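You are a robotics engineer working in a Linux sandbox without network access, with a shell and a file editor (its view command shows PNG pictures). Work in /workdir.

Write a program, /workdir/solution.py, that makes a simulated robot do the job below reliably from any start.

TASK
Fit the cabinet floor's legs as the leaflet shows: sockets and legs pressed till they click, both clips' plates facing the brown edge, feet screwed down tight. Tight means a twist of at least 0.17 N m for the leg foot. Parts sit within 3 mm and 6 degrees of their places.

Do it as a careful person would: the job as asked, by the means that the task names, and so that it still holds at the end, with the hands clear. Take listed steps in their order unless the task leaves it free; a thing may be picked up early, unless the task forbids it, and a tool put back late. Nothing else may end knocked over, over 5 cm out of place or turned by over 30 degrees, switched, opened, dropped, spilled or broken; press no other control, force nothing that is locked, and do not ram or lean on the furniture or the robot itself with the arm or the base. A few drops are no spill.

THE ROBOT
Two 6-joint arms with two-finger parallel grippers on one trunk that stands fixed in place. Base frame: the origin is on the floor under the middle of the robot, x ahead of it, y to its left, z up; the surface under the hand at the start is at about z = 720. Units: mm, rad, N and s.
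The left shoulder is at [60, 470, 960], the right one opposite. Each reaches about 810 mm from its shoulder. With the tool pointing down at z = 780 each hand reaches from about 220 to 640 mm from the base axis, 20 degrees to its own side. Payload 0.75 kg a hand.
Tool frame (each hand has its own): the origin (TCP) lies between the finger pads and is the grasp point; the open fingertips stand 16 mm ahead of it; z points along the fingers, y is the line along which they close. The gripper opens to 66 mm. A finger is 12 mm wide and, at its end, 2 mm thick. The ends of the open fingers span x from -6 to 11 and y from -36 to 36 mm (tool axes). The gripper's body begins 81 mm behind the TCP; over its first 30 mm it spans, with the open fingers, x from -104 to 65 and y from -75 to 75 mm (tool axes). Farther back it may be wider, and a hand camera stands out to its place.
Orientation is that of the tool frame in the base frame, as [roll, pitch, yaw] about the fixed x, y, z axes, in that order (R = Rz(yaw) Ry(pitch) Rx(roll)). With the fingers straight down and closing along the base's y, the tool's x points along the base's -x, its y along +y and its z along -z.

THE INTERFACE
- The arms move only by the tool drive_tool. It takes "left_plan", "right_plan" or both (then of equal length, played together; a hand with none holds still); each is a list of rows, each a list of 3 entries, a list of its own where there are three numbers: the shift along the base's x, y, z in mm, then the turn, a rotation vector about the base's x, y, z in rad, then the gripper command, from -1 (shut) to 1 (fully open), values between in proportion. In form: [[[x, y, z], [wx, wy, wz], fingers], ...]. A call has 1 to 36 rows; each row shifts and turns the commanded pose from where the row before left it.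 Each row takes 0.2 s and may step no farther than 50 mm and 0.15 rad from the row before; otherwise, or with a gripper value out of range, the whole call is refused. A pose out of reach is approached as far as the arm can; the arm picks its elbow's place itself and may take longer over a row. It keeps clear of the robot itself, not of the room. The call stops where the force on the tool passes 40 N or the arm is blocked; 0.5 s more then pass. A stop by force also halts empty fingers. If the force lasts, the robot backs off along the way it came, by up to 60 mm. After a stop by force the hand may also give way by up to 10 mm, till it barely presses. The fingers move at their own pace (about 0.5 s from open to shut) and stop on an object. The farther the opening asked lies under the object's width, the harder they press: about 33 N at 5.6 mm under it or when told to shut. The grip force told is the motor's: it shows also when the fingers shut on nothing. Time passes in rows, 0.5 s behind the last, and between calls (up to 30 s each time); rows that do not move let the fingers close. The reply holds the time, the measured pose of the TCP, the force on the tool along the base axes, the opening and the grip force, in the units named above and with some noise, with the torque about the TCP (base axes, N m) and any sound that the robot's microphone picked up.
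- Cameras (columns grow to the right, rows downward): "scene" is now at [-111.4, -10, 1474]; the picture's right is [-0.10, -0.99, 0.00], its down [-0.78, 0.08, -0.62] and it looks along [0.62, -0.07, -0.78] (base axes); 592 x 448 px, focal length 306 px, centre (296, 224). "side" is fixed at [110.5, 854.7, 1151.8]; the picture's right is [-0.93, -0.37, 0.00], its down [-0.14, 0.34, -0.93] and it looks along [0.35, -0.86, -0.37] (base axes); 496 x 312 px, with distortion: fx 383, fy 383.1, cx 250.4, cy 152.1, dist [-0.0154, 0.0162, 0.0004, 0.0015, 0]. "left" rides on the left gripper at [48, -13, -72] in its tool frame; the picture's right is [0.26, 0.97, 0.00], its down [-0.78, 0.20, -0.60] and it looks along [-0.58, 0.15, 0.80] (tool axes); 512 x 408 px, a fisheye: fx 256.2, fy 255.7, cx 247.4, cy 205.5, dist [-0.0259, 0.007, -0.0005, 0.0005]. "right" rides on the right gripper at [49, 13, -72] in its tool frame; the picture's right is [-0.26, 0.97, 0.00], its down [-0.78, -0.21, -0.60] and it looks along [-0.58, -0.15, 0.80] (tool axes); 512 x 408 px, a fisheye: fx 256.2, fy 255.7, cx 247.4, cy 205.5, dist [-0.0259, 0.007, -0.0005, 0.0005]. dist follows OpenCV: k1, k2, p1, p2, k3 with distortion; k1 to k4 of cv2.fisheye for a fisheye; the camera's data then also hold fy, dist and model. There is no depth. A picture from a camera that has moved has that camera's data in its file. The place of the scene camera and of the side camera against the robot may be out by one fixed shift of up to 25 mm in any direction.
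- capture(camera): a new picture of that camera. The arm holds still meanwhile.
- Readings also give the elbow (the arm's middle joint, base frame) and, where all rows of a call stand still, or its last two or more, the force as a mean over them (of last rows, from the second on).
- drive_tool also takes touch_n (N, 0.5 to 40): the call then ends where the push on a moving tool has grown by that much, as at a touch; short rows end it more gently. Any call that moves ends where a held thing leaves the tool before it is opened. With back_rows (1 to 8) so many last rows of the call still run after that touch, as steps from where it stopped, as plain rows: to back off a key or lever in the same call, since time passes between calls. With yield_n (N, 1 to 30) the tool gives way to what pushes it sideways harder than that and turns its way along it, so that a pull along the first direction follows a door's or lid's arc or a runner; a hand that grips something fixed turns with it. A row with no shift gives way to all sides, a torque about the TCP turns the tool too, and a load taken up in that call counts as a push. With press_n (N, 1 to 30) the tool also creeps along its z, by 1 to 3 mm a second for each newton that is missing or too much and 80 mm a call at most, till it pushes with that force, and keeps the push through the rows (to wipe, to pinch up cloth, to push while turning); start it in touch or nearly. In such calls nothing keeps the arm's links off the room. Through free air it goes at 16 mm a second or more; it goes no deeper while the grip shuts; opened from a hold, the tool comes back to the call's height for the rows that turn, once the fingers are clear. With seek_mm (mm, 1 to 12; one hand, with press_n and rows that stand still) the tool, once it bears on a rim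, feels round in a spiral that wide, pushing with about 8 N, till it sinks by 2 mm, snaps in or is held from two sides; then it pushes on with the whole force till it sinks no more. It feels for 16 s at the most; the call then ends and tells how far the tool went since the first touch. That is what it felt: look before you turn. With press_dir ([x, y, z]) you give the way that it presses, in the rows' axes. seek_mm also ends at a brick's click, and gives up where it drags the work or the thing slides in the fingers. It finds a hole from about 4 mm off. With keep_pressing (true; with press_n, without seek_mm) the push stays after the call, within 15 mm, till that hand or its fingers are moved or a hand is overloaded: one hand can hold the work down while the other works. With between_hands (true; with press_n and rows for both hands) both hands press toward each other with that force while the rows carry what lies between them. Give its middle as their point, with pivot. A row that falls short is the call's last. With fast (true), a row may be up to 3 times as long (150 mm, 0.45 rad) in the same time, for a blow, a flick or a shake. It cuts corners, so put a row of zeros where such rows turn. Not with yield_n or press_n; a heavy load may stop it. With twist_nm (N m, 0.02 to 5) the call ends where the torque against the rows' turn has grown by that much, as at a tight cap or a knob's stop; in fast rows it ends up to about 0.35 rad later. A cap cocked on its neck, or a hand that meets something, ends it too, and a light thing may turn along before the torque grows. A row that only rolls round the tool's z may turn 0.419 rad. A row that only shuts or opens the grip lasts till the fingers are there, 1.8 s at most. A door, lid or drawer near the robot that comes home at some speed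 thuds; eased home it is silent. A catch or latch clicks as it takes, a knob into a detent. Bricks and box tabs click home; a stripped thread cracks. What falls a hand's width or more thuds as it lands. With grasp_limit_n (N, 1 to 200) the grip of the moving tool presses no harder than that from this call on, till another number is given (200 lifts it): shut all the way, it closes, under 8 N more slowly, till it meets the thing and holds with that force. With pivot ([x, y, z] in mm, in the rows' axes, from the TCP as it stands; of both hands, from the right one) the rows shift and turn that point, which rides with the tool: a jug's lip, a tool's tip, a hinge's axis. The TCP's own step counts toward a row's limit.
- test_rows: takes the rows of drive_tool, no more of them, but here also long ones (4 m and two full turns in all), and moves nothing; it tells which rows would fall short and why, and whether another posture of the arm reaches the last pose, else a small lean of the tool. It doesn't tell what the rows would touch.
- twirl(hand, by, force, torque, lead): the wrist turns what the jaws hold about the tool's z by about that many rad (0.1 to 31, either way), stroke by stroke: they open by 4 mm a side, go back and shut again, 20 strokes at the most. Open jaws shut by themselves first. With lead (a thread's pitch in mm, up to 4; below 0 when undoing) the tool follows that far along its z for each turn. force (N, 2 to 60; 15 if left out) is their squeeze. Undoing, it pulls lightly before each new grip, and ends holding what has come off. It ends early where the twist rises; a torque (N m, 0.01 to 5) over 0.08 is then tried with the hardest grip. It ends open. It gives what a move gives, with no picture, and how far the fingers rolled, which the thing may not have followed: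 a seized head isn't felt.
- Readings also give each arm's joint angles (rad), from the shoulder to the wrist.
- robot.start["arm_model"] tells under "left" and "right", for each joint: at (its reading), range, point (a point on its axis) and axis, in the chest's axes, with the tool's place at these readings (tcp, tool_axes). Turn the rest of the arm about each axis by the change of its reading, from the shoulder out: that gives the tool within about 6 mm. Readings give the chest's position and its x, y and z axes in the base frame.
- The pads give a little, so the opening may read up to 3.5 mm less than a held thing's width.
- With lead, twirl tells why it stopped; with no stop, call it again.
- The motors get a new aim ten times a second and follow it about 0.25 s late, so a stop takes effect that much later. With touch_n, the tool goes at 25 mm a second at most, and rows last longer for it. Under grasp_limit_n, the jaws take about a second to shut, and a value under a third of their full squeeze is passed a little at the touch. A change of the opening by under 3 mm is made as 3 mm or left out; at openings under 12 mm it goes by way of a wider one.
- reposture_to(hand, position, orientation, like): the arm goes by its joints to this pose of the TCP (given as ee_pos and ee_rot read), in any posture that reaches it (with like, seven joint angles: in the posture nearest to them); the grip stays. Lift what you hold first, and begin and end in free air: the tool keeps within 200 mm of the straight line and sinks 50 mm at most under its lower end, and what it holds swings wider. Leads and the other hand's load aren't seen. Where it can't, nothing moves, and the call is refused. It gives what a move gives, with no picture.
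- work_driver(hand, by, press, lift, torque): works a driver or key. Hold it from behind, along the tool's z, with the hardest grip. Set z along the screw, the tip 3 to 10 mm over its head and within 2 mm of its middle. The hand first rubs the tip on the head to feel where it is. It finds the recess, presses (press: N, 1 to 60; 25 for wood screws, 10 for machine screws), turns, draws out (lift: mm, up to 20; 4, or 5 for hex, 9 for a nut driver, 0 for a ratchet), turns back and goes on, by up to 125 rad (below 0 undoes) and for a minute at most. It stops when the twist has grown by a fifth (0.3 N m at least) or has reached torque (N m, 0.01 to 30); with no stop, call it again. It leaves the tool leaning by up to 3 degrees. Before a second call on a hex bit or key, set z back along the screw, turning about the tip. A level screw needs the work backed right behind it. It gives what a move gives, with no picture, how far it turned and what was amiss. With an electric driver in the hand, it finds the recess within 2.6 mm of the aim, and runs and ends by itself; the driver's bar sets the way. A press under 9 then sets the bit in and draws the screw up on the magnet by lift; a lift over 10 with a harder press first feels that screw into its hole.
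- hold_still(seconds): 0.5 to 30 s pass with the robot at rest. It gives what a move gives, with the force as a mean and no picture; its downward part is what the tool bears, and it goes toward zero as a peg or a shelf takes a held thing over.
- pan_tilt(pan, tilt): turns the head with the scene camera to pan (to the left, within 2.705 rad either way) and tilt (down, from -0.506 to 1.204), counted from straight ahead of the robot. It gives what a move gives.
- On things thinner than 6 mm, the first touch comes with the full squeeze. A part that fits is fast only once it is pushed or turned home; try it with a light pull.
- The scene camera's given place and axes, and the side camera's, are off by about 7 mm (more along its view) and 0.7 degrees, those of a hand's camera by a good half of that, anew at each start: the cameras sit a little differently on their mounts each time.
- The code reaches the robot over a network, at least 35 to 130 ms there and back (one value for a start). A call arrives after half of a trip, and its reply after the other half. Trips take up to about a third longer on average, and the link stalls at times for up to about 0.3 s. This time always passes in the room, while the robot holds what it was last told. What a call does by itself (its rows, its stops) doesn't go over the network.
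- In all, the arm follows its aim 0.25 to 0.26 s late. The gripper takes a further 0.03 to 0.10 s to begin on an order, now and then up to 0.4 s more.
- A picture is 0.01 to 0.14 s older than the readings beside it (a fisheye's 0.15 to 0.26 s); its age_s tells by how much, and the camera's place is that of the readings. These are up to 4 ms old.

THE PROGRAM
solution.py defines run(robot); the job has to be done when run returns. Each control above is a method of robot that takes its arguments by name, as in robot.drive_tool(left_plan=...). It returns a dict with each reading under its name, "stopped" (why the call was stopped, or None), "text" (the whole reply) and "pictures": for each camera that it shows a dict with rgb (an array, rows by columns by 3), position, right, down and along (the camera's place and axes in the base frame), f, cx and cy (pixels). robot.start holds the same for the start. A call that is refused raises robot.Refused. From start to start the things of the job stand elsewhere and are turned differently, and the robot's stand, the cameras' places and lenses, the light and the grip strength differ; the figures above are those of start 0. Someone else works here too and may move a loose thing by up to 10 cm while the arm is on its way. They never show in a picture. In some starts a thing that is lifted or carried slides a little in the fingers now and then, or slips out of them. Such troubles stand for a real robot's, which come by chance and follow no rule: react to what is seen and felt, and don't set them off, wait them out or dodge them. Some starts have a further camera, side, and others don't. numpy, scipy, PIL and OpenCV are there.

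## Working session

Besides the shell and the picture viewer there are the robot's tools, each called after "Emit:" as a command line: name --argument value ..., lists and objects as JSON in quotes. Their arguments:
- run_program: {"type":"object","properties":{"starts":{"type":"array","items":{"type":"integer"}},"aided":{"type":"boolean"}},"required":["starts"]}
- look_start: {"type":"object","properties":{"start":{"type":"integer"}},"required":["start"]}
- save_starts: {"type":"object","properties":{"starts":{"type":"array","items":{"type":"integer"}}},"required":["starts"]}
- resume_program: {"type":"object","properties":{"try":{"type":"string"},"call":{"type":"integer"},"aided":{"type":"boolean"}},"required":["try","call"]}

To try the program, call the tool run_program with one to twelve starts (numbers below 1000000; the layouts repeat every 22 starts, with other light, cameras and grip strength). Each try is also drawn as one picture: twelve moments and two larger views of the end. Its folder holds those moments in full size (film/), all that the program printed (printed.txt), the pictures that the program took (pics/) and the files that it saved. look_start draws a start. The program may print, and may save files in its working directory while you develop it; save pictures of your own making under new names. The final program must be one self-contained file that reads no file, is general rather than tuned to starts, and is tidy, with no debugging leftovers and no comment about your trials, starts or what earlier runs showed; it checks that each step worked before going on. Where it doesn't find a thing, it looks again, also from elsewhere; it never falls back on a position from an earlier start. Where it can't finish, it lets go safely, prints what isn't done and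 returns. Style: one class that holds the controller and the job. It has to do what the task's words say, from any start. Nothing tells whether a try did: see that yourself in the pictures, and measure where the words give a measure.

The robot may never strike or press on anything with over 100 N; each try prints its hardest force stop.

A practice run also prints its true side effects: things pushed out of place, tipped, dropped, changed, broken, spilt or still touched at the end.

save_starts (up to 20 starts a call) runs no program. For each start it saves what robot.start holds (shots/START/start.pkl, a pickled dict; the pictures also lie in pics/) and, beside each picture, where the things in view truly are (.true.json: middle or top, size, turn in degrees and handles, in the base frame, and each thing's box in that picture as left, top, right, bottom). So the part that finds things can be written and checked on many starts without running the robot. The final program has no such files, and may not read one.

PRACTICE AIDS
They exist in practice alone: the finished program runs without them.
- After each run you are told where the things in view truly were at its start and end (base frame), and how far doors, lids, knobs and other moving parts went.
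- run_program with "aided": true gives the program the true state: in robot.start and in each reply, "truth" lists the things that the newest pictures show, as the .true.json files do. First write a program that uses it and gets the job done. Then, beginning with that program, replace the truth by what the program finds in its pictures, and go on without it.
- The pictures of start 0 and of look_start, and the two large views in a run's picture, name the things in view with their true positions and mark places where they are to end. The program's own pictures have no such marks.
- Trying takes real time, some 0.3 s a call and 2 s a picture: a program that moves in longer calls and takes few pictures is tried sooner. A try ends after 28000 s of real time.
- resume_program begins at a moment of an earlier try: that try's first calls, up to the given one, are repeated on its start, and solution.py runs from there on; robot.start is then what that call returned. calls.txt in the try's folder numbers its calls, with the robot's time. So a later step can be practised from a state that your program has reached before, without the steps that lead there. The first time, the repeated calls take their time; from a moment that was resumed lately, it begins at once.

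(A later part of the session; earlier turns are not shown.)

```bash
cd /workdir && cat src/c_parts.py
```

```text
# ---------------------------------------------------------------- the parts and the bench

PAD = np.array([3., 0, 7])
ALL_ROUND, HALF_ROUND, FINE_ROUND = range(0, 360, 30), range(0, 180, 15), range(0, 360, 15)


def grasp(height, spin, lean):
    """The tool's pose in a part's frame, with the middle of the pads at a height on the part's axis."""
    axes = pointing(spin, lean)
    return pose(height * Z - axes @ PAD, axes)


def resting(skin, axes):
    """The pose in which a part with these axes touches a level surface at the origin."""
    return pose(-(skin @ axes[2]).min() * Z, axes)


def part_kind(name, solids, rests, grips, tint=(1, 0, 0), spins=FINE_ROUND, **traits):
    """A kind of part; angles are in degrees.

    rests: how it can lie, as a tilt, a spin about its own axis and the headings to try.
    grips: where the fingers can take it, as its width there, the height on its axis and the tool's leans.
    puts: tilts at which it can be let go on the floor, each with the tilt at which it then comes to rest.
    fits: the spins at which it fits its place. seat: how high its middle then is above the floor.
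    entry: how much higher than that it first meets what it goes into.
    """
    skin = edge_points(solids, 1e3 * Y, 7)[0]
    lies = [[spun(heading * DEG) @ resting(skin, turn(tilt * DEG * Y) @ turn(spin * DEG * Z)) for heading in headings]
            for tilt, spin, headings in rests]
    ways = [(grasp(height, spin * DEG, lean * DEG), width, 0.4 * (lean < 0) + (lean / traits['easy_lean']) ** 2)
            for width, height, leans in grips for lean in sorted({*leans, *(-lean for lean in leans)}) for spin in spins]
    grasps = Record(**dict(zip(('T', 'width', 'cost'), map(np.array, zip(*ways)))))
    return Record(name=name, solids=solids, skin=skin, lies=lies, grasps=grasps, tint=tint, outline=outline, spacing=2.5,
                  **traits)


SOCKET = part_kind(
    'socket', [tube(28, -7, -3), tube(21, -4, 17, bore=17.5), tube(4.4, -17.3, -6, at=(0, PEG_OFFSET)),
               tube(4.4, -17.3, -6, at=(0, -PEG_OFFSET))],
    rests=[(0, 0, [0]), (24, 0, ALL_ROUND), (36, 0, ALL_ROUND), (109, 0, ALL_ROUND), (180, 0, [0])],
    grips=[(42, 9, range(0, 71, 10)), (56, -5, range(90, 161, 10))], easy_lean=60,
    puts=[(0, 0), (30, 30), (105, 109)], fits=(0, 180), seat=6.7, entry=10.6)
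LEG = part_kind(
    'leg', [tube(15.9, -37.4, 37.4)], tint=(1.6, 0, -0.8), rests=[(90, 0, HALF_ROUND), (0, 0, [0])],
    grips=[(32, 18, range(0, 71, 5)), (32, 0, range(60, 121, 10)), (32, -18, range(125, 151, 10))], easy_lean=200,
    puts=[(90, 90)], fits=FINE_ROUND, seat=42.7, entry=18.4)
CLIP = part_kind(
    'clip', [tube(20.6, -7, 7, bore=16.6, gap=45 * DEG), block([-28.1, -19.8, -6.3], [-25.1, 19.8, 6.3]),
             block([-25.2, -4.9, -6.5], [-18, 4.9, 6.5])], tint=(-0.4, 0, 1.2),
    rests=[(0, 0, FINE_ROUND), (90, 0, HALF_ROUND), (90, 180, HALF_ROUND), (90, 90, ALL_ROUND)],
    grips=[(41, 5, range(0, 71, 10))], spins=(-15, 0, 15, 165, 180, 195), easy_lean=35,
    puts=[(0, 0), (25, 0)], fits=(0,), seat=31.7, entry=55.4)
FOOT = part_kind(
    'foot', [tube(25.1, 3.6, 14.8), tube(9.8, -14.9, 5)],
    rests=[(0, 0, [0]), (50, 0, ALL_ROUND), (90, 0, ALL_ROUND), (180, 0, [0])],
    grips=[(50, 8, range(0, 91, 10)), (50, 2.5, range(120, 146, 5))], easy_lean=90,
    puts=[(0, 0), (50, 50), (70, 50), (76, 50)], fits=FINE_ROUND, seat=81, entry=14)
KINDS = (SOCKET, LEG, CLIP, FOOT)

TABLE_LEVEL, BOARD_LEVEL = -30., -18.
TABLE_LOW, TABLE_HIGH = np.array([-203., -578]), np.array([330., 578])
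BENCH = ([block([-400, -900, -80], [600, 900, TABLE_LEVEL]), block([-165, -440, -40], [155, 440, BOARD_LEVEL]),
          block([-FLOOR_HALF[0] - BROWN_EDGE, -FLOOR_HALF[1], -30], [*FLOOR_HALF, 0])]
         + [tube(19, -30, 0, at=(x, y)) for x in (80.25, -89.75) for y in (405, -405)]
         + [block([x - 6, y - 22.5, -30], [x + 6, y + 22.5, -6]) for x in (95.5, 64.5, -75, -106) for y in (255, -255)])
LEAFLET = Record(solids=[block([0, -210, -0.2], [297, 210, 0])], outline=outline, tint=WHITE_TINT, spacing=10)


# ---------------------------------------------------------------- clearances

def hand_points(opening):
    """Points on the hand in the tool's frame, and the room that each of them needs."""
    fingers = []
    for depth in (0, 4, 9, 15, 23, 32, 43, 56, 70, 85):
        front = 8.9 + 0.2 * depth if depth < 36 else 25
        thick = 2.1 + 0.44 * depth if depth < 36 else 34
        fingers += [(x, side * (opening / 2 + y), 15.5 - depth) for side in (1, -1) for y in (0, thick)
                    for x in (-0.9 - 0.37 * depth, 3, front)]
    boxes = (((-20, -75, -105), (25, 75, -81), (2, 9, 2)), ((44, -28, -92), (65, 28, -72), (2, 4, 2)),
             ((-108, -22, -143), (-62, 22, -101), (3, 3, 2)), ((-60, -30, -140), (25, 30, -105), (3, 3, 2)),
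             ((-35, -35, -235), (35, 35, -165), (2, 2, 2)))
    body = [np.array(low) + np.subtract(high, low) * index / np.subtract(counts, 1)
            for low, high, counts in boxes for index in np.ndindex(*counts)]
    points = np.array(fingers + body)
    return points, np.interp(-points[:, 2], [-15, 10, 70], [0, 2, 8])


def solid_set(bodies):
    """Bodies, each a list of solids with a pose, laid out for distance queries."""
    rows = [(apply(T, s.centre + (s.low + s.high) / 2 * Z), T[:3, :3], [s.radius, s.radius, (s.high - s.low) / 2], True)
            if s.radius else (apply(T, (s.low + s.high) / 2), T[:3, :3], (s.high - s.low) / 2, False)
            for solids, T in bodies for s in solids]
    return Record(**{key: np.array(column) for key, column in zip(('middle', 'axes', 'half', 'round'), zip(*rows))})


def distances(solids, points):
    """How far each point lies outside the nearest solid."""
    middle = points.mean(0)
    near = norm(solids.middle - middle) < norm(solids.half) + norm(points - middle).max() + 40
    local = np.abs((points - solids.middle[near, None]) @ solids.axes[near])
    is_round = solids.round[near]
    local[is_round, :, 0] = norm(local[is_round, :, :2])
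    local[is_round, :, 1] = 0
    beyond = local - solids.half[near, None]
    return (norm(np.maximum(beyond, 0)) + np.minimum(beyond.max(-1), 0)).min(0)



# ---------------------------------------------------------------- finding loose parts

CELL, MAP_LEVEL = 2.5, -5.
MAP = np.stack(np.meshgrid(np.arange(-330, 450, CELL), np.arange(-700, 700, CELL), [MAP_LEVEL], indexing='ij'), -1)[:, :, 0]
SKY = [turn(k * 2.4 * Z) @ turn(np.arcsin(np.sqrt((k + 0.5) / 14)) * Y) @ Z for k in range(12)]


def corners_of(low, high):
    return np.array([np.where(corner, high, low) for corner in np.ndindex(2, 2, 2)], float)


def support_level(point):
    """The height of the panel, board or table at a point in the floor's frame."""
    return max(s.high[2] for s in BENCH[:3] if s is BENCH[0] or (np.abs(point - (s.low + s.high) / 2) < (s.high - s.low) / 2)[:2].all())


def colour_maps(view, floor, white):
    """Maps of the bench from above, for grey and for orange: 1 on a part, -1 beside it and 0 where it isn't seen."""
    tone = np.log(view.rgb + 8) - white
    warmth, redness, light = tone[..., 0] - tone[..., 2], tone[..., 0] - tone[..., 1], view.rgb[..., 1]
    grey = (0.13 - warmth) / 0.05
    off_panel = Record(**{**vars(view), 'clear': np.ones_like(view.clear)})
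    hide(off_panel, apply(floor, corners_of(BENCH[2].low - 6, BENCH[2].high + [6, 6, 0])))
    panel = off_panel.clear == 0
    if (panel & (grey > 0) & (view.clear > 0)).sum() > 200:
        shade = light / np.percentile(light[panel & (grey > 0) & (view.clear > 0)], 80)
        on_white = np.maximum((0.47 - shade) / 0.06, np.minimum((-0.055 - warmth) / 0.025, (0.88 - shade) / 0.05))
        grey = np.where(panel, np.minimum(grey, on_white), grey)
    pixels = project(view, apply(floor, MAP))
    return [sample(np.clip(image, -1, 1).astype(np.float32), pixels) * is_clear(view, pixels)
            for image in (grey, np.minimum(redness - 0.33, warmth - 0.55) / 0.06)]


def silhouette(kind, T, eye, window):
    """Which cells of a window of the map a part covers, seen from the eye; all in the floor's frame."""
    rays = unit(MAP[window] - eye)
    hits = first_hit(kind.solids, apply(inverse(T), eye), rays.reshape(-1, 3) @ T[:3, :3])
    return np.isfinite(hits).reshape(rays.shape[:2]).astype(np.float32)


def match(colours, kind, T, eye, cell, search):
    """Slides a part's silhouette over the map. Returns how well it matches at best, and its pose there."""
    window, wider = (tuple(slice(c - half, c + half + 1) for c in cell) for half in (25, 25 + search))
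    inside = silhouette(kind, T, eye, window)
    border = cv2.dilate(inside, np.ones((5, 5))) - inside
    scores = (cv2.matchTemplate(colours[wider], inside, cv2.TM_CCORR)
              - cv2.matchTemplate(np.maximum(colours[wider], 0), border, cv2.TM_CCORR)) / (inside.sum() + 1)
    shift = np.array(np.unravel_index(scores.argmax(), scores.shape)) - search
    return scores.max(), shifted(T, [*shift * CELL, 0])


def shading_error(view, kind, T):
    """How far a part's picture differs from the shading that light from above would give it."""
    eye = apply(inverse(T), view.T[:3, 3])
    sideways = unit(np.cross(eye, [0.36, 0.48, 0.8]))
    rays = unit((np.argwhere(np.ones((33, 33))) - 16) * 2.6 @ [sideways, np.cross(sideways, unit(eye))] - eye)
    depths = first_hit(kind.solids, eye, rays)
    inner = cv2.erode(np.isfinite(depths).reshape(33, 33).astype(np.uint8), np.ones((2, 2))).ravel() > 0
    points = eye + rays[inner] * (depths[inner, None] - 0.3)
    pixels = project(view, apply(T, points))
    points, pixels = points[is_clear(view, pixels)], pixels[is_clear(view, pixels)]
    if len(points) < 20:
        return 1.
    lit = np.mean([np.isinf(first_hit(kind.solids, points, np.tile(way @ T[:3, :3], (len(points), 1)))) for way in SKY], 0)
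    misfit = np.log(sample(view.rgb, pixels)[:, 2] + 10) - 0.6 * np.log(lit + 0.12)
    return np.abs(misfit - np.median(misfit)).mean()


def appraise(view, floor, colours, cell, kind, start, level):
    """Fits a part to the picture from a rough pose on the bench and judges how well it explains what is seen."""
    eye = apply(inverse(floor), view.T[:3, 3])
    scale = view.focal[0] / norm(start[:3, 3] - eye)
    spread = [8, 8, 4, *[(12 if kind is CLIP or kind is LEG else 7) * DEG] * 3]
    fit = fit_pose([view], kind, floor @ start, spread, np.maximum(np.array([7, 5, 3, 2, 1]) * scale, 2))
    T = inverse(floor) @ fit.T
    cover = match(colours, kind, T, eye, cell, 1)[0]
    if cover < 0.4 or fit.score < 0.3:
        return None
    height = T[2, 3] + (kind.skin @ T[2, :3]).min() - level
    tilt = angle_between(T[:3, 2], Z)
    oddness = min(abs(tilt - angle_between(lies[0][:3, 2], Z)) for lies in kind.lies) if kind is FOOT else 0
    merit = cover + fit.score + fit.agrees.sum() / 330 - (height / 25) ** 2 - (oddness / (35 * DEG)) ** 2
    if kind is not CLIP:
        merit -= 2.5 * shading_error(view, kind, fit.T)
    shown = is_clear(view, project(view, apply(fit.T, kind.skin * 1.1))).mean()
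    return Record(kind=kind, T=fit.T, merit=merit, quality=(merit + 0.3 * min(scale, 1.5)) * shown ** 3, known=0.)


def recognise(view, floor, colours, kinds, cell):
    """The kind and pose of part that best explain the picture around a cell of the map, or None."""
    eye, spot = apply(inverse(floor), view.T[:3, 3]), MAP[cell]

    def on_sight_line(z):
        return eye + (spot - eye) * (z - eye[2]) / (spot[2] - eye[2])

    def best_of(starts):
        parts = [appraise(view, floor, colours, cell, kind, T, level) for kind, T in starts]
        return max(filter(None, parts), key=lambda part: part.merit, default=None)

    level, guesses = support_level(on_sight_line(support_level(spot) + 15)), []
    for kind in kinds:
        for lies in kind.lies:
            tries = [match(colours, kind, pose(on_sight_line(level + T[2, 3]), T[:3, :3]), eye, cell, 9) for T in lies]
            guesses += [(cover, kind, T) for cover, T in sorted(tries, key=lambda found: -found[0])[:3]]
    guesses.sort(key=lambda guess: -guess[0])
    part = best_of((kind, T) for cover, kind, T in guesses[:12] if cover > max(0.25, guesses[0][0] - 0.35))
    if part is None or part.quality < 0.7:
        return part
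    sways = [np.r_[0, 0, 0, axis * 15 * DEG] for axis in (0 * X, X, -X, Y, -Y)]
    return best_of((part.kind, nudged(inverse(floor) @ part.T, sway)) for sway in sways) or part


def find_parts(view, floor, maps):
    """The loose parts that a picture shows."""
    eye, parts = apply(inverse(floor), view.T[:3, 3]), []
    below = (eye + (MAP - eye) * (TABLE_LEVEL + 15 - eye[2]) / (MAP_LEVEL - eye[2]))[..., :2]
    in_range = ((norm(MAP - eye) < min(430, 2.3 * (eye[2] - MAP_LEVEL))) & (np.abs(MAP[..., :2] - [60, 0]) < [290, 600]).all(-1)
                & (below > TABLE_LOW - 10).all(-1) & (below < TABLE_HIGH + 10).all(-1))
    for colours, kinds, least in zip(maps, ((SOCKET, LEG, FOOT), (CLIP,)), (0.45, 0.12)):
        colours, open_cells = colours.copy(), in_range.astype(np.uint8)
        for _ in range(14):
            density = cv2.GaussianBlur(np.maximum(colours, 0), (0, 0), 5) * open_cells
            cell = np.unravel_index(density.argmax(), density.shape)
            if density[cell] < least:
                break
            part = recognise(view, floor, colours, kinds, cell)
            cv2.circle(open_cells, (int(cell[1]), int(cell[0])), 6 if part else 13, 0, -1)
            if part:
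                window = tuple(slice(c - 34, c + 35) for c in cell)
                covered = cv2.dilate(silhouette(part.kind, inverse(floor) @ part.T, eye, window), np.ones((3, 3)))
                colours[window] *= 1 - covered
                where = apply(inverse(floor), part.T[:3, 3])[:2]
                if (all(norm(part.T[:3, 3] - other.T[:3, 3]) > 25 for other in parts)
                        and (where > TABLE_LOW - 5).all() and (where < TABLE_HIGH + 5).all()):
                    parts.append(part)
    return parts


def is_gone(view, floor, maps, part):
    """Whether the picture shows bare bench where a part should be."""
    eye, middle = apply(inverse(floor), [view.T[:3, 3], part.T[:3, 3]])
    if norm(middle - eye) > min(430, 2.5 * (eye[2] - middle[2])):
        return False
    cell = np.round((eye + (middle - eye) * (MAP_LEVEL - eye[2]) / (middle[2] - eye[2]) - MAP[0, 0])[:2] / CELL).astype(int)
    window = tuple(slice(max(c - 25, 0), c + 26) for c in cell)
    inside = silhouette(part.kind, inverse(floor) @ part.T, eye, window)
    return (maps[part.kind is CLIP][window] * inside).sum() < -0.55 * inside.sum()


def bore_evidence(view, T):
    """Positive if the picture shows that a leg's +z end is the open one, negative if it shows the opposite."""
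    eye = apply(inverse(T), view.T[:3, 3])
    end, a = np.sign(eye[2]), np.arange(24) * np.pi / 12
    face = end * LEG.solids[0].high * Z
    facing = unit(eye - face)[2] * end
    middle, rim = (project(view, apply(T, face + radius * np.c_[np.cos(a), np.sin(a), 0 * a])) for radius in (5, 13))
    if facing < 0.3 or not is_clear(view, np.r_[middle, rim]).all():
        return 0.
    middle, rim = (np.median(sample(view.rgb, pixels)[:, 1]) + 5 for pixels in (middle, rim))
    return end * np.clip((0.8 - middle / rim) / 0.2, -1, 1) * min(facing * view.focal[0] / norm(eye - face) / 0.6, 1)


def sight_pegs(view, T):
    """How far a socket seen side on is spun from the pose T, how doubtful that is and whether the pegs show clearly."""
    bare = Record(**{**vars(SOCKET), 'solids': SOCKET.solids[:2]})
    spread = [4, 4, 4, 2 * DEG, 2 * DEG, 2 * DEG]
    body = max((fit_pose([view], bare, shifted(T, T[:3, 2] * along), spread, (12, 8, 5, 3, 2, 2), T) for along in (-4, 0, 4)),
               key=lambda fit: fit.score).T
    covariance = np.diag([0.5] * 3 + [DEG] * 3) ** 2
    covariance[3:, 3:] += np.outer(body[:3, 2], body[:3, 2]) * (10 * DEG) ** 2
    fits = []
    for spin in range(0, 180, 12):
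        fit = fit_pose([view], SOCKET, body @ spun(spin * DEG), covariance, (5, 3, 2, 2))
        on_pegs = (apply(inverse(fit.T), fit.edges.points)[:, 2] < -7.5) & fit.edges.bounding
        fit.merit, fit.spin = (fit.agrees[on_pegs] - 0.4).sum(), wrap(heading_of((inverse(T) @ fit.T)[:, 0]), np.pi)
        fits.append(fit)
    best = max(fits, key=lambda fit: fit.merit)
    rival = max((fit.merit for fit in fits if abs(wrap(fit.spin - best.spin, np.pi)) > 8 * DEG), default=0)
    doubt = np.sqrt(body[:3, 2] @ np.linalg.inv(best.information + np.linalg.inv(covariance))[3:, 3:] @ body[:3, 2])
    return Record(spin=best.spin, doubt=doubt, clear=best.merit > max(rival + 1, 3), merit=best.merit, rival=rival, fit=best)
```

```bash
cd /workdir && cat src/d_control.py src/e_stock.py
```

```text
# ---------------------------------------------------------------- the controller and the job

FLOOR_Z = 750.
FULL_OPENING, STAND_OFF = 66., 55.
WELL_SEEN, SURE = 1.15, 0.45
PITCH, TIGHT = 3., 0.27
SIGHT = unit([0, -0.37, 1])
HOME = np.array([0.35, -0.55, 1.75, 0, 1.6, 0])
SURVEYS = (((-150, 100, 0), (-150, 400, 0), (-80, 520, 90), (130, 500, 90), (170, 330, 0), (0, 400, -90), (0, 250, -90),
            (20, 90, 0)),
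           ((40, 60, -45), (-170, 40, 0), (-170, 250, 20), (-130, 470, 0), (20, 520, 0), (0, 330, 0), (190, 470, 0),
            (170, 270, -60)))
SPARE_SPOTS = [np.array([x, y, 0.]) for x in (-65, -15, 35) for y in (-80, -40, 0, 40, 80)]


class LegFitter:

    def __init__(self, robot):
        self.robot = robot
        self.arms = [self.make_arm('left', 1), self.make_arm('right', -1)]
        self.floor = self.rough_floor = None
        self.sightings, self.calibration = [], np.zeros(30)
        self.leaflet, self.loose, self.last_seen = None, [], []
        self.places = [Record(kind=kind, hole=hole, local=pose(HOLES[hole] + kind.seat * Z), arm=self.arms[hole % 2],
                              filled=False, done=False)
                       for kind in KINDS for hole in (3, 1, 2, 0) if kind is not CLIP or HOLES[hole, 0] < 0]
        self.take_in(robot.start)

    def make_arm(self, name, side):
        start = self.robot.start
        shoulder = np.round(np.add(start['arm_model'][name]['point'][1], start['chest position']))
        camera = Rotation.from_matrix([[0.256 * side, -0.776, -0.5765], [0.9667, 0.2055 * side, 0.1527 * side],
                                       [0, -0.5963, 0.8028]]).as_matrix()
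        mount = pose([48.8, -13 * side, -72.1], camera)
        return Record(name=name, side=side, shoulder=shoulder, mount=mount, nominal_mount=mount, fingers=None,
                      offsets=np.zeros(6), lead=np.zeros(6), grip=FULL_OPENING, held=None, parked=False, whites=[])

    # ------------------------------------------------------------ moving

    def take_in(self, reply):
        for arm in self.arms:
            axes = Rotation.from_euler('xyz', reply[arm.name + '_ee_rot']).as_matrix()
            arm.q = solve(arm.shoulder, pose(reply[arm.name + '_ee_pos'], axes))
            arm.force = np.array(reply[arm.name + '_ft_force'], float)
            arm.opening = float(reply[arm.name + '_opening'])
        return reply

    def tool(self, arm):
        """Where the tool truly is, as far as the calibration knows."""
        return forward(arm.shoulder, arm.q + arm.offsets)

    def posture(self, arm, T):
        """The joint readings at which the tool has this pose."""
        return solve(arm.shoulder, T) - arm.offsets

    def strain(self, arm, T):
        """How awkward a tool pose is for the arm (for each of an array of them); inf where it must not go."""
        q, span = self.posture(arm, T), norm(wrist_span(arm.shoulder, T))
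        slack = np.stack([(594 - span) / 40, (span - 200) / 60, (q[..., 4] - 0.24) / 0.3, (2.3 - np.abs(q[..., 3])) / 0.8,
                          (q - JOINT_LOW - 0.12).min(-1) / 0.3, (JOINT_HIGH - q - 0.12).min(-1) / 0.3])
        return np.where(slack.min(0) < 0, np.inf, (np.maximum(1 - slack, 0) ** 2).sum(0))

    def drive(self, arm, rows, **options):
        arm.parked = False
        for first in range(0, len(rows), 36):
            before = self.tool(arm)
            reply = self.take_in(self.robot.drive_tool(**{arm.name + '_plan': rows[first:first + 36]}, **options))
            if arm.held and (arm.opening < arm.held.width - 8 or 'left the tool' in (reply['stopped'] or '')):
                self.last_seen, name = [self.tool(arm)[:3, 3], before[:3, 3]], arm.held.kind.name
                arm.held, arm.lead = None, np.zeros(6)
                raise RuntimeError(f'the {name} slipped out of the fingers')
            if reply['stopped']:
                break
        return reply

    def rows_between(self, arm, aim, goal, count=1):
        """Rows, count or more, that take the commanded joints straight from one aim to another."""
        while True:
            poses = [forward(arm.shoulder, q) for q in np.linspace(aim, goal, count + 1)]
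            steps = np.array([difference(b, a) for a, b in zip(poses, poses[1:])])
            excess = max(norm(steps[:, :3]).max() / 36, norm(steps[:, 3:]).max() / 0.13,
                         np.abs(goal - aim).max() / count / 0.13)
            if excess <= 1:
                return [[s[:3].tolist(), s[3:].tolist(), arm.grip / FULL_OPENING * 2 - 1] for s in steps]
            count = int(count * excess) + 1

    def still(self, arm, count=1):
        return [[[0, 0, 0], [0, 0, 0], arm.grip / FULL_OPENING * 2 - 1]] * count

    def follow(self, arm, postures, rest=1, **options):
        """Drives through postures, with each joint's command leading it by its play and its droop."""
        start, lead = arm.q, arm.lead
        reached, aim, rows = start, start - droop(arm.shoulder, start) + lead, []
        for q in postures:
            moves = np.abs(q - reached) > 0.04 * DEG
            lead, reached = np.where(moves, np.sign(q - reached) * PLAY, lead), np.where(moves, q, reached)
            goal = reached - droop(arm.shoulder, q) + lead
            rows += self.rows_between(arm, aim, goal)
            aim = goal
        reply = self.drive(arm, rows + self.still(arm, rest), **options)
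        went = (np.abs(arm.q - start) > 0.25 * DEG) & (np.sign(arm.q - start) == np.sign(lead))
        arm.lead = np.where(went, lead, np.clip(aim - arm.q + droop(arm.shoulder, arm.q), -PLAY, PLAY))
        return reply

    def bear(self, arm, goal, force, at, count=3):
        """Aims at a pose while pushing at a point: each joint's command leads by as much as the force bends it."""
        q = self.posture(arm, goal)
        lead = bend(arm.shoulder, q, force, at)
        aim = q - droop(arm.shoulder, q) + lead + PLAY * np.tanh(lead / PLAY)
        rows = self.rows_between(arm, arm.q - droop(arm.shoulder, arm.q) + arm.lead, aim, count)
        reply = self.drive(arm, rows + self.still(arm, 2))
        arm.lead = np.zeros(6) if reply['stopped'] else aim - arm.q + droop(arm.shoulder, arm.q)
        return reply

    def line(self, arm, goal, step=10.):
        """Postures along the straight way to a pose."""
        start = self.tool(arm)
        way = difference(goal, start)
        count = int(max(norm(way[:3]), norm(way[3:]) * 200) / step) + 1
        return self.posture(arm, np.array([nudged(start, way * (k + 1) / count) for k in range(count)]))

    def glide(self, arm, goal, rest=1):
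        return self.follow(arm, self.line(arm, goal), rest)

    def obstacles(self, without=None):
        bodies = [(BENCH, self.floor), ([self.leaflet.solid], self.floor @ self.leaflet.local)]
        bodies += [(place.kind.solids, self.floor @ place.local) for place in self.places if place.filled]
        return solid_set(bodies + [(part.kind.solids, part.T) for part in self.loose if part is not without])

    def room(self, obstacles, poses, opening, load=None):
        """The spare room around the hand, and what it holds, at each of some tool poses."""
        points, needed = hand_points(opening)
        if load is not None:
            points = np.r_[points, apply(load.T, load.kind.skin)]
            needed = np.r_[needed, np.zeros(len(load.kind.skin))]
        poses = np.asarray(poses)
        placed = points @ poses[:, :3, :3].transpose(0, 2, 1) + poses[:, None, :3, 3]
        return np.concatenate([(distances(obstacles, batch.reshape(-1, 3)).reshape(len(batch), -1) - needed).min(1)
                               for batch in np.array_split(placed, len(placed) // 12 + 1)])

    def travel(self, arm, goal, rest=2):
        """Goes to a pose in the open, lifting the arm at the shoulder no more than the way needs."""
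        ends = np.array([arm.q, goal if np.ndim(goal) == 1 else self.posture(arm, goal)])
        obstacles, best = self.obstacles(), (-np.inf, None)

        def tools(postures):
            return [forward(arm.shoulder, q + arm.offsets) for q in postures]

        def room_at(postures):
            return self.room(obstacles, tools(postures), max(arm.opening, arm.grip), arm.held).min()

        where = np.array([T[:3, 3] - arm.shoulder for T in tools(ends)])
        wanted = np.array([min(room_at([q]) - 1, 18) for q in ends])
        for rise in (0, 25, 50, 75, 100, 130, 170, 220):
            lifted = ends.copy()
            lifted[:, 1] -= np.maximum(where[:, 2].min() + rise - where[:, 2], 0) / norm(where[:, :2])
            count = int(np.abs(lifted[1] - lifted[0]) @ [500, 500, 400, 150, 200, 100] / 20) + 2
            spare = min(room_at(np.linspace(ends[0], lifted[0], 6)) - wanted[0],
                        room_at(np.linspace(ends[1], lifted[1], 6)) - wanted[1],
                        room_at(np.linspace(*lifted, count)) - (wanted.min() if count < 5 else 16))
            if spare > best[0]:
                best = spare, lifted
            if spare >= 0:
                break
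        way = [q for q, end in zip(best[1], ends) if norm(q - end) > 0.01 for _ in range(2)]
        if self.follow(arm, way + [ends[1]], rest)['stopped']:
            raise RuntimeError(f'the {arm.name} arm was stopped on its way')

    def settle(self, arm, goal, within=0.8, tries=5):
        """Corrects the tool's pose till it is close to the goal. Returns how far off it stays."""
        q = self.posture(arm, goal)
        for attempt in range(tries + 1):
            error = difference(self.tool(arm), goal)
            error = np.hypot(norm(error[:3]), 60 * norm(error[3:]))
            if error < within or attempt == tries:
                return error
            self.follow(arm, [q])

    def set_fingers(self, arm, opening, **options):
        arm.grip = float(np.clip(opening, 0, FULL_OPENING))
        return self.drive(arm, self.still(arm), **options)

    def park(self, arm):
        if not arm.parked:
            home, arm.grip = HOME * [arm.side, 1, 1, 1, 1, 1], FULL_OPENING
            self.follow(arm, [home], rest=0) if self.floor is None else self.travel(arm, home, rest=0)
            arm.parked = True

    def other(self, arm):
        return self.arms[arm.side > 0]

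    # ------------------------------------------------------------ seeing

    def look(self, arm):
        """A picture from the hand's camera, with the fingers masked out."""
        view = make_view(self.robot.capture(camera=arm.name)['pictures'][arm.name])
        view.q, view.tool = arm.q, self.tool(arm)
        view.T = view.tool @ arm.mount
        view.bare = view.clear.copy()
        for side in (1, -1):
            for corners in finger_hulls(arm.opening, side):
                hide(view, apply(view.tool, corners))
        return view

    def find_mount(self, arm, view):
        """Finds how the camera sits on the hand from where it sees the open fingers."""
        shape = Record(outline=finger_outline, opening=arm.opening)
        bare = Record(**{**vars(view), 'clear': view.bare, 'T': arm.mount})
        spread = [6, 6, 6, 0.5 * DEG, 0.5 * DEG, 0.5 * DEG]
        fits = [fit_pose([bare], shape, pose((np.array(at) - 1) * 5.), spread, (12, 8, 5, 3, 2, 2), pose())
                for at in np.ndindex(3, 3, 3)]
        return max(fits, key=lambda fit: fit.score)

    def assembly(self):
        return floor_shape([(place.kind, place.local) for place in self.places if place.filled])

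    def sight_floor(self, view, rough):
        """The floor's pose as this picture shows it."""
        shape = self.assembly()
        if not rough:
            return fit_pose([view], shape, self.floor, [4, 4, 4, DEG, DEG, DEG], (6, 4, 3, 2, 2))
        found = search_floor(view, self.floor, 60, np.arange(-9, 10, 3) * DEG)
        spread = [30, 30, 30, 6 * DEG, 6 * DEG, 6 * DEG]
        fits = [fit_pose([view], shape, start, spread, (reach, reach, 10, 7, 5, 3, 2, 2))
                for start in (found, self.floor) for reach in (10, 20)]
        return max(fits, key=lambda fit: fit.agrees.sum())

    def note_sighting(self, arm, view, fit):
        """Keeps a sight of the floor for the calibration, weighted by how well it fixes each direction."""
        lever = np.eye(6)
        lever[:3, 3:] = np.cross(fit.T[:3, 3] - view.T[:3, 3], np.eye(3))
        unmodelled = lever @ np.diag([0.7] * 3 + [0.15 * DEG] * 3) ** 2 @ lever.T
        covariance = np.linalg.inv(fit.information + np.diag([1e-3] * 3 + [50] * 3)) + unmodelled
        self.sightings.append(Record(arm=arm, q=view.q, seen=inverse(view.T) @ fit.T,
                                     weight=np.linalg.inv(np.linalg.cholesky(covariance))))

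    def adjust(self):
        """Fits the floor's pose, the joints' offsets and the cameras' mounts to all sightings."""
        spread = np.r_[15, 15, 1.5, 1e-6, 1e-6, 3 * DEG, ([2 * DEG] * 6 + [5] * 3 + [0.4 * DEG] * 3) * 2]

        def misfits(x):
            values = (x * spread).reshape(5, 6)
            self.floor, errors = nudged(self.rough_floor, values[0]), [x]
            for arm, offsets, mount in zip(self.arms, values[1::2], values[2::2]):
                arm.offsets, arm.mount = offsets, nudged(arm.nominal_mount, mount)
                if arm.fingers is not None:
                    errors.append(difference(arm.mount @ arm.fingers, pose()) / ([0.3] * 3 + [0.6 * DEG] * 3))
            for s in self.sightings:
                floor = forward(s.arm.shoulder, s.q + s.arm.offsets) @ s.arm.mount @ s.seen
                errors.append(s.weight @ difference(floor, self.floor))
            return np.concatenate(errors)

        self.calibration = least_squares(misfits, self.calibration, loss='soft_l1', f_scale=2., xtol=1e-4).x
        return misfits(self.calibration)

    def find_floor(self):
        """Finds the floor roughly with the scene camera, turning the head if need be."""
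        level = pose([480, 0, FLOOR_Z])
        for pan, tilt in ((0, 0.95), (0.3, 0.8), (-0.3, 0.8)):
            self.robot.pan_tilt(pan=pan, tilt=tilt)
            view = make_view(self.robot.capture(camera='scene')['pictures']['scene'])
            found = search_floor(view, level, 200, np.arange(-24, 25, 3) * DEG)
            fit = fit_pose([view], floor_shape(), found, [20, 20, 20, 0.7 * DEG, 0.7 * DEG, 3 * DEG], (6, 4, 3, 2, 2))
            if fit.score > 0.35:
                self.rough_floor = self.floor = pose([*fit.T[:2, 3], FLOOR_Z]) @ spun(heading_of(fit.T[:, 0]))
                self.find_leaflet(view, fit.T)
                return True
        return False

    def find_leaflet(self, view, floor):
        """Notes where the leaflet leans behind the floor; unless it is seen, a wider space is kept clear."""
        starts = [pose([172, y, -25], turn(-60 * DEG * Y)) for y in range(-80, 81, 16)]
        best = max((fit_pose([view], LEAFLET, floor @ start, [6, 12, 3, DEG, DEG, DEG], (5, 3, 2)) for start in starts),
                   key=lambda fit: fit.score)
        seen = best.score > 0.45
        half = 216 if seen else 280
        self.leaflet = Record(solid=block([-8, -half, -60], [305, half, 6]),
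                              local=inverse(floor) @ best.T if seen else starts[5])

    def calibrate(self, arm):
        """Looks at the floor from several postures to learn how the arm's readings are off."""
        good = 0
        for x, y, z, heading, lean in ((-50, 110, 110, -20, 0), (-60, 90, 70, 25, 25), (-70, 130, 60, -80, 35),
                                       (0, 140, 60, -20, 35), (-60, 150, 50, 70, 10), (-50, 100, 50, -110, 15),
                                       (10, 170, 90, -45, 25), (-90, 170, 45, 20, 45), (-80, 150, 130, -30, 0),
                                       (-100, 130, 80, 0, 15), (-70, 180, 80, -60, 10)):
            goal = self.floor @ pose([x, y * arm.side, z], pointing(heading * arm.side * DEG, lean * DEG))
            if np.isinf(self.strain(arm, goal)) or good >= 7:
                continue
            self.travel(arm, goal)
            view = self.look(arm)
            if arm.fingers is None:
                fingers = self.find_mount(arm, view)
                if fingers.score > 0.6:
                    arm.fingers = inverse(arm.mount) @ fingers.T
            fit = self.sight_floor(view, rough=good < 3)
            if fit.score > 0.5 and fit.count > 80:
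                good += 1
                self.note_sighting(arm, view, fit)
                self.adjust()
                arm.whites.append(white_of(view, fit.T))
        return good >= 4 and arm.fingers is not None


    def vantage(self, arm, target, distance, headings, leans):
        """The least awkward tool pose from which the camera sees a point above the fingers, or None."""
        sight = arm.mount[:3, :3] @ SIGHT
        options = [(pointing(heading, lean), 0.3 * abs(wrap(heading - headings[0])) + 0.5 * abs(lean - leans[0]))
                   for heading in headings for lean in leans]
        poses = np.array([pose(target - axes @ (arm.mount[:3, 3] + distance * sight), axes) for axes, _ in options])
        costs, obstacles = self.strain(arm, poses) + [cost for _, cost in options], self.obstacles()
        for k in np.argsort(costs)[:np.isfinite(costs).sum()]:
            if self.room(obstacles, [poses[k]], FULL_OPENING)[0] > 12:
                return poses[k]
        return None

    # ------------------------------------------------------------ keeping track of the loose parts

    def take_stock(self, arm):
        """Takes a picture and brings the list of loose parts up to date with it."""
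        view = self.look(arm)
        sheet = apply(self.leaflet.local, corners_of(self.leaflet.solid.low * [1, 1, 0], self.leaflet.solid.high))
        hide(view, apply(self.floor, np.r_[sheet, sheet * [1, 1, 0] + TABLE_LEVEL * Z]))
        for place in self.places:
            if place.filled:
                hide(view, apply(self.floor @ place.local, place.kind.skin[::3] * 1.15))
        maps = colour_maps(view, self.floor, np.median(arm.whites, 0))
        found = find_parts(view, self.floor, maps)
        self.loose = [part for part in self.loose if not is_gone(view, self.floor, maps, part)
                      or any(norm(part.T[:3, 3] - new.T[:3, 3]) < 25 for new in found)]
        for new in found:
            part = min(self.loose, key=lambda old: norm(old.T[:3, 3] - new.T[:3, 3]), default=None)
            if part is None or norm(part.T[:3, 3] - new.T[:3, 3]) > 30:
                part = Record(**vars(new))
                self.loose.append(part)
            self.merge(part, new)
            if part.kind is LEG and new.kind is LEG and new.quality > 0.9:
                self.note_open_end(part, bore_evidence(view, new.T) * np.sign(new.T[:3, 2] @ part.T[:3, 2]))
        return view

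    def merge(self, part, new):
        """Takes a new sight of a part over if it is the better one, keeping what is known of the way round it lies."""
        T = new.T
        if new.kind is CLIP and T[2, 2] < 0 or new.kind is LEG and T[:3, 2] @ part.T[:3, 2] < 0:
            T = T @ FLIP
        same = (new.kind is part.kind and norm(T[:3, 3] - part.T[:3, 3]) < 15
                and angle_between(T[:3, 2], part.T[:3, 2]) < 42 * DEG)
        if same and new.kind is not CLIP and (part.known or new.kind is not SOCKET):
            T = pose(T[:3, 3], swing(part.T[:3, 2], T[:3, 2]) @ part.T[:3, :3])
        if new.quality >= part.quality:
            part.kind, part.T, part.quality, part.known = new.kind, T, new.quality, part.known * same

    def note_open_end(self, leg, evidence):
        leg.known += evidence
        if leg.known < 0:
            leg.T, leg.known = leg.T @ FLIP, -leg.known

    def look_at(self, target, distance, headings, leans=(0, -15, 15, 30, 45)):
        """Takes stock from a view of a point, with the hand that is better placed for it."""
        for arm in sorted(self.arms, key=lambda arm: norm(arm.shoulder - target)):
            goal = self.vantage(arm, target, distance, np.array(headings), np.array(leans) * DEG)
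            if goal is not None:
                self.park(self.other(arm))
                arm.grip = FULL_OPENING
                self.travel(arm, goal)
                return self.take_stock(arm)
        return None

    def examine(self, part, attempt):
        """Looks closely at a part, at a leg along its length, and from another side at each attempt."""
        if part.kind is LEG and abs(part.T[2, 2]) < 0.7:
            along = heading_of(part.T[:, 2]) + attempt * np.pi
            headings = along + np.array([0, 20, -20, 180, 160, 200, 40, -40, 140, 220]) * DEG
            self.look_at(part.T[:3, 3], 170, headings, (25, 35, 15))
        else:
            self.look_at(part.T[:3, 3], 180, (0, 1.2, -1.2)[attempt % 3] + np.array([0, 30, -30, 60, -60, 90, -90]) * DEG)

    def clear_doubts(self):
        """Looks again at whatever was seen only poorly, and forgets it if it doesn't show."""
        for attempt in range(2):
            for part in list(self.loose):
                if part.quality < WELL_SEEN and self.is_loose(part):
                    self.examine(part, attempt)
        self.loose = [part for part in self.loose if part.quality > 0.7]

    def is_loose(self, part):
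        return any(part is other for other in self.loose)

    def shortfall(self, kinds=KINDS):
        return sum(max(sum(place.kind is kind and not place.filled for place in self.places)
                       - sum(part.kind is kind for part in self.loose), 0) for kind in kinds)

    def search(self, kinds=KINDS, thorough=False):
        """Looks for missing parts: first where they were last seen, then over the whole table from two sets of views."""
        nearby = [(np.r_[point[:2], FLOOR_Z - 10], heading) for heading in (0, -1.2, 1.2) for point in self.last_seen]
        tours = [[(apply(self.floor, [x, y * side, -20]), heading * side * DEG) for side in (1, -1) for x, y, heading in spots]
                 for spots in SURVEYS]
        self.last_seen = []
        for tour in [nearby] + tours:
            for target, heading in tour:
                if not thorough and not self.shortfall(kinds):
                    self.clear_doubts()
                    if not self.shortfall(kinds):
                        return
                self.look_at(target, 280, heading + np.array([0, 15, -15, 30, -30, 50, -50]) * DEG)
            if tour:
                self.clear_doubts()
                thorough = False
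```

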